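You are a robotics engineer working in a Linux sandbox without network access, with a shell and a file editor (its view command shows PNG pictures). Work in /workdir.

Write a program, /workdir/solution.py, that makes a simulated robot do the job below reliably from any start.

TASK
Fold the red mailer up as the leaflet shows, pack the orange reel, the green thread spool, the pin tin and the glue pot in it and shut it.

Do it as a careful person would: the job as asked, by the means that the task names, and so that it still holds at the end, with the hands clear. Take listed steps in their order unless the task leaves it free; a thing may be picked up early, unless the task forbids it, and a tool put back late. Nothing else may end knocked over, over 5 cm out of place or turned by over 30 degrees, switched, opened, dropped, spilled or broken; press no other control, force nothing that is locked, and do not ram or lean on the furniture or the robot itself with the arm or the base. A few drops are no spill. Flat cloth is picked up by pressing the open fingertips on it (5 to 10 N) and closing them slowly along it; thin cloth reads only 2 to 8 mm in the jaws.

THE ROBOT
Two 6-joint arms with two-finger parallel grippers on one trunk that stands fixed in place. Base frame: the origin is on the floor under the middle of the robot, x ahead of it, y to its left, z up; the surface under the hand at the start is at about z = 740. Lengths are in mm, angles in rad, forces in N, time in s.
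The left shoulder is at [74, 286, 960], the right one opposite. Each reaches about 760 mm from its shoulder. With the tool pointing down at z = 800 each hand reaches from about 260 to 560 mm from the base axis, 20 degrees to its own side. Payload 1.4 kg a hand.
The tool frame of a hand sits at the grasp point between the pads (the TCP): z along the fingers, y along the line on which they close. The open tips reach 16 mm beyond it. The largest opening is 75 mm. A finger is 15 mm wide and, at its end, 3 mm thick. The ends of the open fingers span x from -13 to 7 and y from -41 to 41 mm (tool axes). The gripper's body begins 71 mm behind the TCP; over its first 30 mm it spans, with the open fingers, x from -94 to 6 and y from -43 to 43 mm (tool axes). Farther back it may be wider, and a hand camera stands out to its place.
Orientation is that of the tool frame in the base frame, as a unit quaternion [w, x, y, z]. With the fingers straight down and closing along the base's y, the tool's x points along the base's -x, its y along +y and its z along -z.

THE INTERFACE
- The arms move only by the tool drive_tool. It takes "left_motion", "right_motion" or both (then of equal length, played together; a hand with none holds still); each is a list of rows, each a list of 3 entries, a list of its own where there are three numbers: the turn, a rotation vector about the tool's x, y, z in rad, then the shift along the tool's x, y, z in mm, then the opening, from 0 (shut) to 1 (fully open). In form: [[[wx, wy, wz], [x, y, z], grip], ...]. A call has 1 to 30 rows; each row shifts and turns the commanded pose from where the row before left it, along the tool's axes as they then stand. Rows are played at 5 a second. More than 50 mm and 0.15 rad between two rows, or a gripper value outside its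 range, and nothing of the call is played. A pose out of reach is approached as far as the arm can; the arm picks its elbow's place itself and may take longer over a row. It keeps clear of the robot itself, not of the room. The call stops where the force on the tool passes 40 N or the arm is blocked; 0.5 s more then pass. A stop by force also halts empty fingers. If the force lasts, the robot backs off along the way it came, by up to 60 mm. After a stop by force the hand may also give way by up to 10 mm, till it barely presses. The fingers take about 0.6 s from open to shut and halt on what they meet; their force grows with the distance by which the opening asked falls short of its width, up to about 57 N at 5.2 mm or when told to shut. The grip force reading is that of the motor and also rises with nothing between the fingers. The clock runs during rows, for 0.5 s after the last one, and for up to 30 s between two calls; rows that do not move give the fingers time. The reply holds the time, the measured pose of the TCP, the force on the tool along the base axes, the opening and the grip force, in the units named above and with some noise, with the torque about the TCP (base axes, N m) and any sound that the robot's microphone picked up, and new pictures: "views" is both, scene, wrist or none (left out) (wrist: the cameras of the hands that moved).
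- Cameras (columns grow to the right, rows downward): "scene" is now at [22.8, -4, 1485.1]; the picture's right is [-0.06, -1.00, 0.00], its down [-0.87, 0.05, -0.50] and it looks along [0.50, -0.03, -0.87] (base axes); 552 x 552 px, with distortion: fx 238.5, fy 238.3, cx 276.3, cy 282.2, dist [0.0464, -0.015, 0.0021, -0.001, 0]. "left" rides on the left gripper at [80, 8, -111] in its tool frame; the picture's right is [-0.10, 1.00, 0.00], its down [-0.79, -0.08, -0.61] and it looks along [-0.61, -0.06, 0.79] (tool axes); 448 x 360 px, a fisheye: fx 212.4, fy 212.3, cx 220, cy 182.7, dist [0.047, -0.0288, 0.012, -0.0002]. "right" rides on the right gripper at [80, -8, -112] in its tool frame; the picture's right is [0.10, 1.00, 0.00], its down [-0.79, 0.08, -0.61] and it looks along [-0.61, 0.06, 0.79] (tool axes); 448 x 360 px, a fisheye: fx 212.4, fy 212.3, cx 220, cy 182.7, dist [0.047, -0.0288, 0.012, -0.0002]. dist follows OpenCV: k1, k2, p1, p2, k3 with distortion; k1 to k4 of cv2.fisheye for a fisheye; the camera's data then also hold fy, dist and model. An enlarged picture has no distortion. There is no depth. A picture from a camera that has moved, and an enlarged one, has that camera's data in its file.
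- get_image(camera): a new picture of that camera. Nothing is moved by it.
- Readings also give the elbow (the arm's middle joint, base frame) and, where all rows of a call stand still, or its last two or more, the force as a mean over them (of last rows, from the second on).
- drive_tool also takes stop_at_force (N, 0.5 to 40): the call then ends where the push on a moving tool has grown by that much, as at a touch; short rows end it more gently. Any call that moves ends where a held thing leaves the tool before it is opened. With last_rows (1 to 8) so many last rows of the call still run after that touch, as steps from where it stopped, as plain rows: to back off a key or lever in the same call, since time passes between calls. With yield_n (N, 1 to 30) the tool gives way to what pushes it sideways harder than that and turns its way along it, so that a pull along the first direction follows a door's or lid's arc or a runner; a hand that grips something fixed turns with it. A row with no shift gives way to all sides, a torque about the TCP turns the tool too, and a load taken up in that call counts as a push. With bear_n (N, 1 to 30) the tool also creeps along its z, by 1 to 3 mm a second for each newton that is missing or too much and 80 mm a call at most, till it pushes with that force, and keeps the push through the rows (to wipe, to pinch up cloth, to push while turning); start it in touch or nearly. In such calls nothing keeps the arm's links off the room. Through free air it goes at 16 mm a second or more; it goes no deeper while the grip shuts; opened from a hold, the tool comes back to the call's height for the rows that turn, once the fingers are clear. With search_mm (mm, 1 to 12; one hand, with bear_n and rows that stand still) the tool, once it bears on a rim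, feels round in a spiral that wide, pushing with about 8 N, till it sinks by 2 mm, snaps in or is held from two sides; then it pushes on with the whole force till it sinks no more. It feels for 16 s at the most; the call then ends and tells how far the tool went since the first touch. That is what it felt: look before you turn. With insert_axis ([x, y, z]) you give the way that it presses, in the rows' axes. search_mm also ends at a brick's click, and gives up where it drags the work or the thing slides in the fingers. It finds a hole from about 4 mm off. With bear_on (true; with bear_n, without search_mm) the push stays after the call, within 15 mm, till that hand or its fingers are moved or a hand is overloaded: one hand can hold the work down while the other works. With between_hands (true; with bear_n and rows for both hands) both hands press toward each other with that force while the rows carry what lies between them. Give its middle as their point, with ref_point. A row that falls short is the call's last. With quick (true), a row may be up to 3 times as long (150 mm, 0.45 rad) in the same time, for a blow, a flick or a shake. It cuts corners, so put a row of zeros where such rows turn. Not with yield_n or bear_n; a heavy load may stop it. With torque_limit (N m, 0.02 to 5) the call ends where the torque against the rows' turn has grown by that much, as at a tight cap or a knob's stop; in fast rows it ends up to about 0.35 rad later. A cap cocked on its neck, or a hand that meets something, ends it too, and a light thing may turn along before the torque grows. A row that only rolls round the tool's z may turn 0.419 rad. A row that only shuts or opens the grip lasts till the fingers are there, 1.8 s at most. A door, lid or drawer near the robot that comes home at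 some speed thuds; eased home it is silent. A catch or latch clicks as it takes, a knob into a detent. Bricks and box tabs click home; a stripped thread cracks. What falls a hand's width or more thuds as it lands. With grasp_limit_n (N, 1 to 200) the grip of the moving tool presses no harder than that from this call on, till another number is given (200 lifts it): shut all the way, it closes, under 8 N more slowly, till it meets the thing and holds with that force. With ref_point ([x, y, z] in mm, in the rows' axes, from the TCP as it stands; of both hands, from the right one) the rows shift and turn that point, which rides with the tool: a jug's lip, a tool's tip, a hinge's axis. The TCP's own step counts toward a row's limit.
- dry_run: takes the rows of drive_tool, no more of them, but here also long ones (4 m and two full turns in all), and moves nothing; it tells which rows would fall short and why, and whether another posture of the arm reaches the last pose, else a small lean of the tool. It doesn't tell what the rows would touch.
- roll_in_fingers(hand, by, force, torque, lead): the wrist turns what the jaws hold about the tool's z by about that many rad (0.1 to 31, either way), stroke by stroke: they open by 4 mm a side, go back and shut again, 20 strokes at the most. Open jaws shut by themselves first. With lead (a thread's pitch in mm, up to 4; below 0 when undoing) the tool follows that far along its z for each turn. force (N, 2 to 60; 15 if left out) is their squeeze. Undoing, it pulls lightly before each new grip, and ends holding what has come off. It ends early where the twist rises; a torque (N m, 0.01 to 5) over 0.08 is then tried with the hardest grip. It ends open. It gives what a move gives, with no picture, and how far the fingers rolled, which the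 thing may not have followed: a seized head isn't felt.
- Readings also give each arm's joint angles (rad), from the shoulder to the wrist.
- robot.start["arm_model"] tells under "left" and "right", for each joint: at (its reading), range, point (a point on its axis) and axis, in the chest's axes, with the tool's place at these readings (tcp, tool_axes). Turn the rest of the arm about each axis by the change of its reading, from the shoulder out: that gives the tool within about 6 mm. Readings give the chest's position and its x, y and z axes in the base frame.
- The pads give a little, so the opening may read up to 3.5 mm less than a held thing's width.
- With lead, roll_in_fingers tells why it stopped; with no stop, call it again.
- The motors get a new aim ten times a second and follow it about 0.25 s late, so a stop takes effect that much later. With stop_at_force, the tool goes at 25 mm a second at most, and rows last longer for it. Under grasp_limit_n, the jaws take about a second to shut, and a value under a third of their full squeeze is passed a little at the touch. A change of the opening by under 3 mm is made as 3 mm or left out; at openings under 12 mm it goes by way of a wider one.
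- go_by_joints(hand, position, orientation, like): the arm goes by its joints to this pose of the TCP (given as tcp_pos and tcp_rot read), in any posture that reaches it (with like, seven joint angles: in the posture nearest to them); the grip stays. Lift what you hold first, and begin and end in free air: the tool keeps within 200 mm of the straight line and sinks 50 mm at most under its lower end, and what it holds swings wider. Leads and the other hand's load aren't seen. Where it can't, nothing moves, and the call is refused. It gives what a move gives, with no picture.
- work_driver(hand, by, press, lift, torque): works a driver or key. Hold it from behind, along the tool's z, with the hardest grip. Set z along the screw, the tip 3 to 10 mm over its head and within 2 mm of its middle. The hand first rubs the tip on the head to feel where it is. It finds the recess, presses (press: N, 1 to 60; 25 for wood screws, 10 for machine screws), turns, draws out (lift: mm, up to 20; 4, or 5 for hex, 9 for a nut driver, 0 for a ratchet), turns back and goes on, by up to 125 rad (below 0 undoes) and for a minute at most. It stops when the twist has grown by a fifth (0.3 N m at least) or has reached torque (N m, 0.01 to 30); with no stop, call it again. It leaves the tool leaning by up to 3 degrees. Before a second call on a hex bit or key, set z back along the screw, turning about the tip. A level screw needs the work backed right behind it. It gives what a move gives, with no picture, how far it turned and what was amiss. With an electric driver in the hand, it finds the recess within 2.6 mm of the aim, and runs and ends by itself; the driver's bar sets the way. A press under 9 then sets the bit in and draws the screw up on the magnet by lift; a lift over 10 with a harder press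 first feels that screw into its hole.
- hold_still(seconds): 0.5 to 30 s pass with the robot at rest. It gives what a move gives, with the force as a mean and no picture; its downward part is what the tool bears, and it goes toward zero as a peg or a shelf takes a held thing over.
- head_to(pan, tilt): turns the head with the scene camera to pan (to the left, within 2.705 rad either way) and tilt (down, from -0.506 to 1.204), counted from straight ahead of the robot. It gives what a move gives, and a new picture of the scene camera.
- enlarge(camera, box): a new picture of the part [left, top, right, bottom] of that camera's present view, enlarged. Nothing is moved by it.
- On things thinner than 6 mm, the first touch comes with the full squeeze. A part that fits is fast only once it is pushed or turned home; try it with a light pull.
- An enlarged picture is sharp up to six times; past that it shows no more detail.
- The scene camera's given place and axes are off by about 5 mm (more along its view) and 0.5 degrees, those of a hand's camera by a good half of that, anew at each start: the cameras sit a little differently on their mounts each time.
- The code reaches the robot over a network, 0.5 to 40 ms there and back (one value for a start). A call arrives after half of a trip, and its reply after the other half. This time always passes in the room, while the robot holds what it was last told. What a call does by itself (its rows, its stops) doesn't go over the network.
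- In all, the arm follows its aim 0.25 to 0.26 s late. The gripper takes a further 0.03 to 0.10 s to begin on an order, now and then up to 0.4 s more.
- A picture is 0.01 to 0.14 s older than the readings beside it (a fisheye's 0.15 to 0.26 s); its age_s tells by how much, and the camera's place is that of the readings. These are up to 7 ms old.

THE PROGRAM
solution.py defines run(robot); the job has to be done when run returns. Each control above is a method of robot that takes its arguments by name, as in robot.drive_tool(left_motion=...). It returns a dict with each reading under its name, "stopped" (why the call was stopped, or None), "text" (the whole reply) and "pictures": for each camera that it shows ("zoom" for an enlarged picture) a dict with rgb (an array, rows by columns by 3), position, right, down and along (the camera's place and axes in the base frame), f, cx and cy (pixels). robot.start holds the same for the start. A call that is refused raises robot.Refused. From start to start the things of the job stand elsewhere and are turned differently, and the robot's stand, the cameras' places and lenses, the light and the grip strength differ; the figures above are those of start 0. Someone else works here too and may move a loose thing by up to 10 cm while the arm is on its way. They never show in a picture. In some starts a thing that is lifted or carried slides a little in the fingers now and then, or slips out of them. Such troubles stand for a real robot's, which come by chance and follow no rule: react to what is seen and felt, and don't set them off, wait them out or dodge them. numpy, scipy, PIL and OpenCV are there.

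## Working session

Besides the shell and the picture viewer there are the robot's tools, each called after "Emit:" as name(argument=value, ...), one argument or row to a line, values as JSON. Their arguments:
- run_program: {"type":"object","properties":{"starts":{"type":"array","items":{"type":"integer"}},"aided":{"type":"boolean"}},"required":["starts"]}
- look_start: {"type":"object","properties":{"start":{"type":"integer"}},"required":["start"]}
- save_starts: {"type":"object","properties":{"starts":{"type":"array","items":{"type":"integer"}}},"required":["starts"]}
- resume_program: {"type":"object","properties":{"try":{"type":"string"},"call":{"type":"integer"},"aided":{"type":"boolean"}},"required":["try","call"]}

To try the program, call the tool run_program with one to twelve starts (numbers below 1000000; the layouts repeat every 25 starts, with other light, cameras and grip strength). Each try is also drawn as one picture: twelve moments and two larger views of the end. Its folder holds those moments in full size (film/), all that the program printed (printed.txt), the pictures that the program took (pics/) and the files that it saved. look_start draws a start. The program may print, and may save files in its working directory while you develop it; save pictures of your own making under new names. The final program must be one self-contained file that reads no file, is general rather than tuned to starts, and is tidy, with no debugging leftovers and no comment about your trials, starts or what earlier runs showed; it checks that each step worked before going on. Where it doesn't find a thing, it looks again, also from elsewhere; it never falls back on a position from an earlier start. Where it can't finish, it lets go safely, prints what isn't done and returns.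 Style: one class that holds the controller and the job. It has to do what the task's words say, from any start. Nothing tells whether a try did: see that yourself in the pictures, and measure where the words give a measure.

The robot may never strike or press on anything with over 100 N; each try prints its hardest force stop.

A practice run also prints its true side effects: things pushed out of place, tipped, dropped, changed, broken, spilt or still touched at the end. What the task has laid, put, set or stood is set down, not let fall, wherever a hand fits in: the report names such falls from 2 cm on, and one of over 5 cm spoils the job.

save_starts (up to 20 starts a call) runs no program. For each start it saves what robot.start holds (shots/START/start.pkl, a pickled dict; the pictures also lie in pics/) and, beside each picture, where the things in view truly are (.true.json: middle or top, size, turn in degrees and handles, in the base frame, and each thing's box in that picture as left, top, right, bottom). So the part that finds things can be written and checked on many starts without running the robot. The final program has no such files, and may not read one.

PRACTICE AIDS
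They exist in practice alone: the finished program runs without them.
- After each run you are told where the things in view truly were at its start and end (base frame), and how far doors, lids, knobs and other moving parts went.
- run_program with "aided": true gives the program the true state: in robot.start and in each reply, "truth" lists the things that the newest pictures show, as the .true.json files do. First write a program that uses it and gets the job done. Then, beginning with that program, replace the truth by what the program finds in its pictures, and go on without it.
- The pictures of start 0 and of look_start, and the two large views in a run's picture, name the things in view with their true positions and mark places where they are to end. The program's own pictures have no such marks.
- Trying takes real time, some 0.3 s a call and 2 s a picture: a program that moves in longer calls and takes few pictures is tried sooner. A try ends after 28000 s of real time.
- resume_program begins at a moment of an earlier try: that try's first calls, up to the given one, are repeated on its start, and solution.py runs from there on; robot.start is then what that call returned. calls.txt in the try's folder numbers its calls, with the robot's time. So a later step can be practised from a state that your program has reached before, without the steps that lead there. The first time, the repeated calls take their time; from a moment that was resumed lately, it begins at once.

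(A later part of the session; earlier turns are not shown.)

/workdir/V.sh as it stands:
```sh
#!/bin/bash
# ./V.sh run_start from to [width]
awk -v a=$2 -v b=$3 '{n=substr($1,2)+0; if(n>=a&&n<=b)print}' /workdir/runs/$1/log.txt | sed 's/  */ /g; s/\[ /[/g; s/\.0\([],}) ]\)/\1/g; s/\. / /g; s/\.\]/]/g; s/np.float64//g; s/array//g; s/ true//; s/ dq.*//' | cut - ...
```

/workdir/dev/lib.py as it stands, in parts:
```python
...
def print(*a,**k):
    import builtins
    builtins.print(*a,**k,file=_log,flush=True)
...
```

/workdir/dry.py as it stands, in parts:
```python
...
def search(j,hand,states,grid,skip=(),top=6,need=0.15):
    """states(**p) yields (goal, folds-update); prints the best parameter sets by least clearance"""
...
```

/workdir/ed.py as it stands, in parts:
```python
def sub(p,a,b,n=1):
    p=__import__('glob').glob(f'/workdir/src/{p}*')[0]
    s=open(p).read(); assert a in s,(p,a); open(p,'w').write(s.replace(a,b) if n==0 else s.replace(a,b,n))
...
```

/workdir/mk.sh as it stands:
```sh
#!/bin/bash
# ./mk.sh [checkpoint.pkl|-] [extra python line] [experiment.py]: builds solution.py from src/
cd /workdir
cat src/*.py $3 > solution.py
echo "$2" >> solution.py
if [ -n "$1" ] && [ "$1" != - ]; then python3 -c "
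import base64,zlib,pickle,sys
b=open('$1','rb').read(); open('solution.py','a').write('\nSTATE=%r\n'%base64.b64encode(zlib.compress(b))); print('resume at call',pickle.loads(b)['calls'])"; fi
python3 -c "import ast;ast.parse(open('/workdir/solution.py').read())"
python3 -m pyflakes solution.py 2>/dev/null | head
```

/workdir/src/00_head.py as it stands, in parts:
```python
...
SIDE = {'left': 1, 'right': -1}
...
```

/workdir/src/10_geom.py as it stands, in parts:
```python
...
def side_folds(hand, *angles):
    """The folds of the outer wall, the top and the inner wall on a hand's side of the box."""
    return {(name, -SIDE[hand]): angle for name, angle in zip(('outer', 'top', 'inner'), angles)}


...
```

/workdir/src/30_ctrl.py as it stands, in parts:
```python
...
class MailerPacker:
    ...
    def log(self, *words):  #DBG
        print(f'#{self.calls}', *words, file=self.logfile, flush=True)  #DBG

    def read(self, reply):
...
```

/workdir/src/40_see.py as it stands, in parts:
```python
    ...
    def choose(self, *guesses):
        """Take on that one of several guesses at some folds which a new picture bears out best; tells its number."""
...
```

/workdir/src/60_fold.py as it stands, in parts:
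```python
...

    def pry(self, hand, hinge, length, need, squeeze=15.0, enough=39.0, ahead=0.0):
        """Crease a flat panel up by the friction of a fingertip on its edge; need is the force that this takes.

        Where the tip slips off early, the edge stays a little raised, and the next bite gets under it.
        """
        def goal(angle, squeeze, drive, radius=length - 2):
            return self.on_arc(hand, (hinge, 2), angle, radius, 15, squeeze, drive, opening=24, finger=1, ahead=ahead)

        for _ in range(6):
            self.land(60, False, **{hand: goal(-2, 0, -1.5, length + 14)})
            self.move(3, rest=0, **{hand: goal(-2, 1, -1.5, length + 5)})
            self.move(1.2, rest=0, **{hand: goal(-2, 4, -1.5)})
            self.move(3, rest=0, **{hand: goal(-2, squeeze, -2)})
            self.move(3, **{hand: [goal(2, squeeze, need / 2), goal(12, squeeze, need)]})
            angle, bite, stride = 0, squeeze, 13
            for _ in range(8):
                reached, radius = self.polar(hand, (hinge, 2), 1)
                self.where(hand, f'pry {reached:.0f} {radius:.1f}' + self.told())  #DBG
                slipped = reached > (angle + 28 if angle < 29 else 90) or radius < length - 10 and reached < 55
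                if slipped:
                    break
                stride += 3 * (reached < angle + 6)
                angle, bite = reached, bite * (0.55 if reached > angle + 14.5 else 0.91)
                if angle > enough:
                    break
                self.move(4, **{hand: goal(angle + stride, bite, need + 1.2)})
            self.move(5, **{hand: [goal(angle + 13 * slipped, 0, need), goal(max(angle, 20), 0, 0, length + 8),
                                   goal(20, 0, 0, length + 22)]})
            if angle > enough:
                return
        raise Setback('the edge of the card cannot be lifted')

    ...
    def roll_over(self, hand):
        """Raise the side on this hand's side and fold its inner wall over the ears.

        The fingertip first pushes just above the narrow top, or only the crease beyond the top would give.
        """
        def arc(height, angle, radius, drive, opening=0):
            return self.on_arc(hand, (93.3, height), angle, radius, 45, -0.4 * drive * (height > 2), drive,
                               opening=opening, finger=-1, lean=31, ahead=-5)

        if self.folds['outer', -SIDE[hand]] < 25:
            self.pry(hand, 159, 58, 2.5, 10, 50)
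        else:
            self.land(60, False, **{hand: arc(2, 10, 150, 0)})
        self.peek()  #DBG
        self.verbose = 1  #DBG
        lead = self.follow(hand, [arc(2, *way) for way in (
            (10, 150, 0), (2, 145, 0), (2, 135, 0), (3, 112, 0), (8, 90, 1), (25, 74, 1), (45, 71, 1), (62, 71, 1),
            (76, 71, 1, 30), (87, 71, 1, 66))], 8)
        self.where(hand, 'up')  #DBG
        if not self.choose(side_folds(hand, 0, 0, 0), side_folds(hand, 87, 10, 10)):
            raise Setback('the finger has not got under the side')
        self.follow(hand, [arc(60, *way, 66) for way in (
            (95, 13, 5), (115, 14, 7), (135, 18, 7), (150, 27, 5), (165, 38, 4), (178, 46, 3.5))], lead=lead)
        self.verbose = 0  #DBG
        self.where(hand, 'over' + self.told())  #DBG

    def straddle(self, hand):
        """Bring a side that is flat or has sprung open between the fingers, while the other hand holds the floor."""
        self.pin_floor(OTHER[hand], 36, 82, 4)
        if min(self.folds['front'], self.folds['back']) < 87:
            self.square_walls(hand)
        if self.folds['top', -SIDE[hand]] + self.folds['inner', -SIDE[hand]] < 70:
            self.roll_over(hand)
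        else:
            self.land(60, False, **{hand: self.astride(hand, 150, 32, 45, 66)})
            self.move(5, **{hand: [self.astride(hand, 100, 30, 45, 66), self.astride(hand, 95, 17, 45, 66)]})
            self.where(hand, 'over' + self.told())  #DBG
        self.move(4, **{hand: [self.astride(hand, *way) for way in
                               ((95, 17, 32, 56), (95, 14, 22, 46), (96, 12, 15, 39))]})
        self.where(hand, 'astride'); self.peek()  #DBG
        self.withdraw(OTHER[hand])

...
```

```bash
cd /workdir && python3 - <<'E'
import glob,re
for f in sorted(glob.glob('runs/086_start*/log.txt')):
    L=open(f).read().split('\n')
    for i,l in enumerate(L):
        if re.match(r'#\d+ up [lr]',l):
            s='r' if ' up r' in l else 'le'
            def g(m,k):
                r=re.search(r' %s%s=(-?\d+)'%(s,k),m); return int(r.group(1)) if r else 0
            out=[]
            for m in [L[i-1]]+L[i+2:i+8]:
                if 'follow' not in m: break
                e=[float(x) for x in re.search(r'follow \[([^\]]*)\]',m).group(1).split()]
                out.append((m,e))
            print(f[9:17],s,' '.join('%d/%d/%d(%.0f,%.0f)'%(g(m,'ow'),g(m,'wt'),g(m,'iw'),e[0]*(1 if s=='r' else -1),e[2]) for m,e in out))
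E
./V.sh 086_start103 393 470 200 | cut -c1-200 | head -70
```

```text
start103 r 90/5/29(-4,3) 90/9/36(-7,8) 90/13/44(-7,7) 90/17/51(-3,4) 90/26/56(-3,-0) 90/43/60(4,-9) 90/51/60(5,-9)
start104 r 2/97/13(-3,-0) 8/121/13(-7,4) 7/131/12(-12,7) 2/138/13(-5,-0) 0/144/13(4,-5) 0/156/12(12,-9) 0/156/16(0,2)
start108 r 90/20/6(-3,0) 90/31/11(-7,6) 90/38/13(-8,6) 90/45/14(-2,4) 90/63/13(2,-3) 90/82/14(2,-8) 90/92/13(4,-9)
start108 le 90/28/2(-4,2) 90/36/5(-5,5) 90/46/8(-9,6) 90/56/9(-5,3) 90/70/9(-1,-2) 90/90/8(5,-9) 90/98/8(5,-9)
start112 r 88/24/5(-8,8) 90/24/6(-11,14) 90/33/9(-11,11) 90/45/12(-7,5) 90/62/13(0,-3) 90/90/12(8,-13) 90/98/11(9,-12)
start112 le 90/13/11(-3,2) 90/24/18(-4,4) 90/32/21(-8,7) 90/42/22(-4,3) 90/55/22(-1,-0) 90/74/22(4,-7) 90/87/21(6,-8)
start122 r 90/23/3(-5,2) 90/30/7(-8,9) 90/37/9(-7,7) 90/53/11(-4,2) 90/67/11(4,-3) 90/88/10(3,-9) 90/98/10(5,-10)
start122 le 89/24/2(-1,1) 90/32/4(-6,6) 90/39/6(-7,7) 90/56/9(-4,1) 90/60/9(2,-1) 90/81/9(4,-7) 90/96/8(6,-10)
start200 r 90/3/22(-6,5) 90/8/31(-8,8) 90/14/39(-7,6) 90/26/43(-3,2) 90/34/47(-3,-0) 90/58/47(5,-8) 90/70/44(7,-9)
start200 le 90/9/26(-6,6) 90/13/32(-7,9) 90/16/37(-7,9) 90/22/44(-2,5) 90/37/45(-1,-1) 90/59/44(6,-9) 90/69/43(5,-10)
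start201 r 90/22/4(-4,1) 90/30/7(-8,9) 90/36/9(-8,9) 90/45/11(-4,5) 90/67/11(-0,-2) 90/84/10(5,-7) 90/97/10(5,-10)
start201 le 90/6/26(-3,3) 90/12/34(-6,7) 90/15/42(-9,9) 90/20/45(-4,6) 90/36/46(1,-2) 90/57/45(5,-9) 90/68/44(6,-11)
start202 r 90/23/0(-4,0) 90/34/5(-6,6) 90/43/7(-6,6) 90/55/8(-2,2) 90/72/8(-2,-3) 90/88/8(4,-9) 90/98/8(6,-9)
start202 le 90/17/10(-3,1) 90/26/15(-11,11) 90/30/17(-9,11) 90/35/20(-5,8) 90/56/20(1,-2) 90/79/19(5,-9) 90/90/18(6,-11)
start205 r 88/27/2(-3,3) 90/34/4(-6,6) 90/42/6(-5,4) 90/54/8(-0,1) 90/68/8(0,-2) 90/84/9(2,-6) 90/95/8(4,-7)
start205 le 90/26/2(-5,4) 90/36/5(-6,5) 90/45/7(-5,4) 90/60/8(-4,1) 90/69/8(0,-3) 90/87/9(5,-8) 90/96/8(5,-7)
start206 r 90/21/2(-3,2) 90/33/6(-9,10) 90/40/8(-8,8) 90/45/9(-3,6) 90/64/9(4,-1) 90/89/8(2,-10) 90/99/8(6,-10)
start224 r 90/7/24(-4,6) 90/13/30(-6,9) 90/20/37(-6,7) 90/31/39(-2,3) 90/39/43(-4,-0) 90/59/41(2,-8) 90/71/39(4,-8)
start224 le 90/20/6(-3,2) 90/29/8(-5,5) 90/37/10(-4,5) 90/53/12(-2,1) 90/63/13(-0,-1) 90/80/13(3,-6) 90/94/12(5,-9)
#393 follow [-3.3 -4.5 -0.4] lead [7.2 -4.1 -13.2] | [414, -1] -90 t0 rwt=26 row=90 rfre=90 riw=56 rbe=90 lebe=86 lefre=89 bw=88 frw=91
#394 follow [4.2 -5.1 -9.2] lead [8.9 -1.8 -13 ] | [414, -1] -90 t0 rfre=90 rwt=43 row=90 riw=60 rbe=90 lebe=86 lefre=89 bw=88 frw=91
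#395 follow [5 -4.5 -9.1] lead [6.8 0.7 -8.4] | [414, -1] -90 t0 rfre=90 row=90 rwt=51 riw=60 rbe=90 lebe=86 lefre=89 bw=88 frw=91
#395 over| [414, -1] -90 t0 rfre=90 row=90 rwt=51 riw=60 rbe=90 lebe=86 lefre=89 bw=88 frw=91 r [52.3 -9.5 52.5] e [-1.8 -5.2 -0.7] F [3 -4.3 5.9] w 65.9
#396 astride r [95.6 -6.9 13.9] e [-0.4 -1.9 1.9] F [5.1 -6.1 4.3] w 38.5
#397 | [414, -1] -90 t0 rfre=89 riw=82 row=89 rwt=65 rbe=89 lebe=86 lefre=89 bw=88 frw=91
#403 pinch 1.5 | [416, 0] -89 t0 rfre=90 row=89 riw=102 rwt=62 rbe=89 frw=90 bw=88 lefre=89 r [83.8 -3.9 10.1] e [-2.3 1.1 2.3] F [6.2 -4.4 1.8] w 29.5
#404 pinch 0.8 | [415, 2] -89 t1 rfre=90 row=90 riw=108 rwt=63 rbe=90 frw=90 bw=88 lefre=89 r [84.1 -3.7 10.2] e [-2 1.3 2.4] F [5.5 -4.2 2.5] w 21.7
#405 pinch 1.2 | [415, 4] -89 t1 rfre=90 row=90 riw=112 rwt=63 rbe=90 frw=90 bw=88 lefre=89 r [84.5 -3.4 10.3] e [-1.6 1.6 2.5] F [3.8 -2.9 2.4] w 16.9
#407 pinch 4.1 | [412, 4] -88 t2 rfre=90 row=90 riw=116 rwt=64 rbe=90 frw=90 bw=88 lefre=89 r [86.8 -5.8 13.6] e [-2.8 -0.8 2.5] F [-4.4 3.4 -2.5] w 10.9
#408 pinch 7.4 | [412, 6] -88 t0 rfre=90 row=90 riw=116 rwt=64 rbe=90 frw=90 bw=88 lefre=89 r [85.7 -6.4 7.4] e [-3.8 -1.4 -0.6] F [-0.3 0.2 6.5] w 11.5
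#412 pinch 8.8 | [411, 5] -88 t2 rfre=90 row=90 riw=118 rwt=62 rbe=90 frw=90 bw=88 lefre=89 r [85.7 -6.4 13.2] e [-3.9 -1.4 2.1] F [0.1 0.7 -2.3] w 10.0
#413 pinch 31.1 | [413, 10] -88 t0 rfre=90 row=90 riw=119 rwt=61 rbe=90 frw=90 bw=88 lefre=89 r [79.5 -7 6.8] e [-10.1 -2 -1.2] F [1.9 -0.4 7.2] w 9.4
#417 pinch 7.7 | [409, 6] -88 t1 rfre=90 row=90 riw=120 rwt=60 rbe=90 frw=90 bw=88 lefre=89 r [82.9 -9.4 11.9] e [-6.7 -4.4 0.8] F [-1.9 1.8 -1.7] w 9.7
#418 pinch 8.7 | [410, 7] -88 t0 rfre=90 row=90 riw=119 rwt=60 rbe=90 frw=90 bw=88 lefre=89 r [83.9 -11 6.1] e [-5.6 -6 -2 ] F [1.7 -2.5 9.1] w 10.6
#422 pinch 12.6 | [410, 5] -88 t2 rfre=90 row=90 riw=120 rwt=60 rbe=90 frw=90 bw=87 lefre=88 r [83.7 -9 12.9] e [-5.9 -4 1.8] F [-1.2 2.9 -2.2] w 9.5
#423 pinch 12.7 | [410, 7] -88 t0 rfre=90 row=90 riw=119 rwt=60 rbe=90 frw=90 bw=87 lefre=88 r [83.5 -11.1 5.3] e [-6.1 -6.1 -2.7] F [0.4 -0.9 12.3] w 10.4
#427 pinch 14.8 | [412, 5] -88 t2 rfre=90 row=90 riw=120 rwt=59 rbe=90 frw=90 bw=87 lefre=88 r [83.9 -7.6 12.4] e [-5.7 -2.6 1.3] F [-2 2.2 -2.1] w 9.5
#428 pinch 6.1 | [411, 6] -88 t0 rfre=90 row=90 riw=119 rwt=60 rbe=90 frw=90 bw=87 lefre=88 r [84.5 -10.2 5.5] e [-5 -5.2 -2.5] F [1 -0.8 12.1] w 10.8
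#432 pinch 24.1 | [412, 4] -88 t1 rfre=90 row=90 riw=120 rwt=60 rbe=90 frw=90 bw=87 lefre=88 r [85.1 -7.8 12.2] e [-4.5 -2.8 1.1] F [-2.6 2.1 -1.2] w 9.4
#433 pinch 25.2 | [413, 9] -88 t0 rfre=90 row=90 riw=119 rwt=60 rbe=90 frw=90 bw=87 lefre=88 r [81.6 -9.7 5.3] e [-7.9 -4.7 -2.8] F [1.8 -0.6 13.8] w 9.6
#437 pinch 7.2 | [411, 5] -88 t0 rfre=90 row=90 riw=120 rwt=60 rbe=90 frw=90 bw=87 lefre=88 r [84.2 -8.1 9.7] e [-5.3 -3.1 -1.4] F [-1.4 2.1 -0.7] w 10.6
#438 pinch 8.4 | [411, 5] -88 t0 rfre=90 row=90 riw=119 rwt=60 rbe=90 frw=90 bw=87 lefre=88 r [85.8 -10.5 6.2] e [-3.8 -5.5 -1.9] F [1.8 -1.9 10.4] w 10.9
#442 pinch 30.2 | [412, 5] -88 t1 rfre=90 row=90 riw=120 rwt=60 rbe=90 frw=90 bw=87 lefre=88 r [83 -8.4 12.1] e [-6.6 -3.4 1 ] F [0.1 1.6 -1 ] w 9.4
#443 pinch 30.7 | [412, 9] -88 t0 rfre=90 row=90 riw=119 rwt=60 rbe=90 frw=90 bw=87 lefre=88 r [80.3 -10.7 5.1] e [-9.3 -5.7 -3 ] F [0.8 -0.5 14.7] w 9.4
#451 choose 1 [32264, 33517, 29906, 28042] | [408, 8] -91 t0 rwt=37
#452 survey [409.4 7.3 -90.3] {('outer', 1): 52, ('top', 1): 47, ('inner', 1): 62} 236 0.93 0.126 | [408, 8] -91 t0 rwt=37
#453 choose 1 [34444, 36961, 33025, 30893] | [408, 8] -91 t0 rwt=37
#454 survey [409.3 7.3 -90.3] {('outer', 1): 52, ('top', 1): 46, ('inner', 1): 62} 240 0.93 0.127 | [408, 8] -91 t0 rwt=37
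#454 == failed | [408, 8] -91 t0 rwt=37
#455 survey [409.5 7.4 -90.2] {'back': 88} 313 0.95 0.033 | [408, 8] -91 t0 rwt=37
#458 survey [409.6 7.5 -90.2] {} 261 0.97 0.035 | [408, 8] -91 t0 frw=90 lefre=88 lebe=85 bw=87 tfl=17 rfre=89 riw=72
#461 hold l [-38.4 2 -0.8] e [-2.4 -8 -3.8] F [-1.8 -2.2 26.5] w 0
#462 survey [409.9 7.1 -90.2] {} 269 0.96 0.033 | [408, 8] -91 t0 lefre=88 lebe=85 bw=87 frw=90 rfre=89 rbe=85
#469 back| [408, 8] -91 t0 lefre=88 lebe=85 bw=89 frw=90 riw=71 rbe=86 rwt=37 r [100.1 65.1 99.2] e [-0.1 -2.3 -2.6] F [-0.5 10.7 -0.6] w 0.0
#470 back| [408, 8] -91 t0 lefre=88 lebe=85 bw=89 frw=90 rwt=37 riw=71 r [199.8 -0.4 98.2] e [-0.2 -0.4 -1.8] F [1.3 7.7 -1.2] w 0.0
```

```bash
cd /workdir && cat ed.py && python3 - <<'E'
exec(open('ed.py').read())
sub('60','''    def pry(self, hand, hinge, length, need, squeeze=15.0, enough=39.0, ahead=0.0):
        """Crease a flat panel up by the friction of a fingertip on its edge; need is the force that this takes.

        Where the tip slips off early, the edge stays a little raised, and the next bite gets under it.
        """''','''    def pry(self, hand, hinge, length, need, squeeze=15.0, later=15.0, enough=39.0, ahead=0.0):
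        """Crease a flat panel up by the friction of a fingertip on its edge; need is the force that this takes.

        The tip bites with the force squeeze, and with later at the most once the edge is off the table.
        Where it slips off early, the edge stays a little raised, and the next bite gets under it.
        """''')
sub('60','''            angle, bite, stride = 0, squeeze, 13
''','''            angle, bite, stride, before = 0, squeeze, 13, 0
''')
sub('60','''                slipped = reached > (angle + 28 if angle < 29 else 90) or radius < length - 10 and reached < 55
''','''                slipped = reached > (angle + 28 if before and angle < 29 else 90) or radius < before - 9 and reached < 55
''')
sub('60','''                angle, bite = reached, bite * (0.55 if reached > angle + 14.5 else 0.91)
''','''                angle, before, bite = reached, radius, min(later, bite * (0.55 if reached > angle + 14.5 else 0.91))
''')
sub('60','''self.pry(hand, 159, 58, 2.5, 10, 50)''','''self.pry(hand, 159, 58, 2.5, squeeze=10, later=5.5, enough=59)''')
sub('60','''            (10, 150, 0), (2, 145, 0), (2, 135, 0), (3, 112, 0), (8, 90, 1), (25, 74, 1), (45, 71, 1), (62, 71, 1),
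            (76, 71, 1, 30), (87, 71, 1, 66))], 8)''','''            (10, 150, 0), (2, 145, 0), (2, 135, 0), (3, 114, 0), (10, 106, 1), (15, 93, 1), (25, 74, 1), (45, 71, 1),
            (62, 71, 1), (76, 71, 1, 30), (87, 71, 1, 66))], 8)''')
sub('60','''        if not self.choose(side_folds(hand, 0, 0, 0), side_folds(hand, 87, 10, 10)):
''','''        if self.choose(side_folds(hand, 87, 15, 10), side_folds(hand, 0, 0, 0), side_folds(hand, 0, 90, 10)):
''')
sub('60','''        if self.folds['top', -SIDE[hand]] + self.folds['inner', -SIDE[hand]] < 70:
''','''        outer, top, inner = (self.folds[part, -SIDE[hand]] for part in ('outer', 'top', 'inner'))
        if outer < 25 or top + inner < 70:
''')
sub('60','''        The fingertip first pushes just above the narrow top, or only the crease beyond the top would give.
''','''        The finger lifts the edge as it slides under, or it would jam on it. It then pushes just above the
        narrow top, or only the crease beyond the top would give.
''')
E
grep -n "def choose" -A22 src/40_see.py; grep -n "def side_folds" -A5 src/*.py
```

```text
def sub(p,a,b,n=1):
    p=__import__('glob').glob(f'/workdir/src/{p}*')[0]
    s=open(p).read(); assert a in s,(p,a); open(p,'w').write(s.replace(a,b) if n==0 else s.replace(a,b,n))
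def between(p,a,b,new):
    p=__import__('glob').glob(f'/workdir/src/{p}*')[0]
    s=open(p).read(); i=s.index(a); k=s.index(b,i) if b else len(s); open(p,'w').write(s[:i]+new+s[k:])
80:    def choose(self, *guesses):
81-        """Take on that one of several guesses at some folds which a new picture bears out best; tells its number."""
82-        states = [{**self.folds, **guess} for guess in guesses]
83-        view = self.close_up(np.vstack([face for folds in states for face in corners(self.pose, folds)]), 30)
84-        best = np.argmax([agreement(view, 1)(self.pose, folds) for folds in states])
85-        self.log('choose', best, [int(agreement(view, 1)(self.pose, folds)) for folds in states], self.told())  #DBG
86-        self.folds = states[best]
87-        return best
88-
89-    def gauge(self, name, least, most):
90-        """Measure one fold in the last view of the mailer; tells whether its cut edge showed."""
91-        self.folds[name], pale = fold_angle(self.view, self.pose, self.folds, name, np.arange(least, most, 1.5))
92-        self.log('gauge', name, self.folds[name], round(pale, 2))  #DBG
93-        return pale > 0.2
94-
95-    def make_sure(self, tolerance=(9, 9, 4)):
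96-        """Make sure that the mailer still lies where the hands are heading for."""
97-        before = self.pose
98-        self.survey()
99-        if off_by(self.pose, before, tolerance):
100-            raise Setback('the mailer has moved')
101-
102-    def told(self, names=()):  #DBG
src/10_geom.py:126:def side_folds(hand, *angles):
src/10_geom.py-127-    """The folds of the outer wall, the top and the inner wall on a hand's side of the box."""
src/10_geom.py-128-    return {(name, -SIDE[hand]): angle for name, angle in zip(('outer', 'top', 'inner'), angles)}
src/10_geom.py-129-
src/10_geom.py-130-
src/10_geom.py-131-def on_table(pose, points):
```

```bash
cd /workdir && ./mk.sh -
```

```text
(no output)
```

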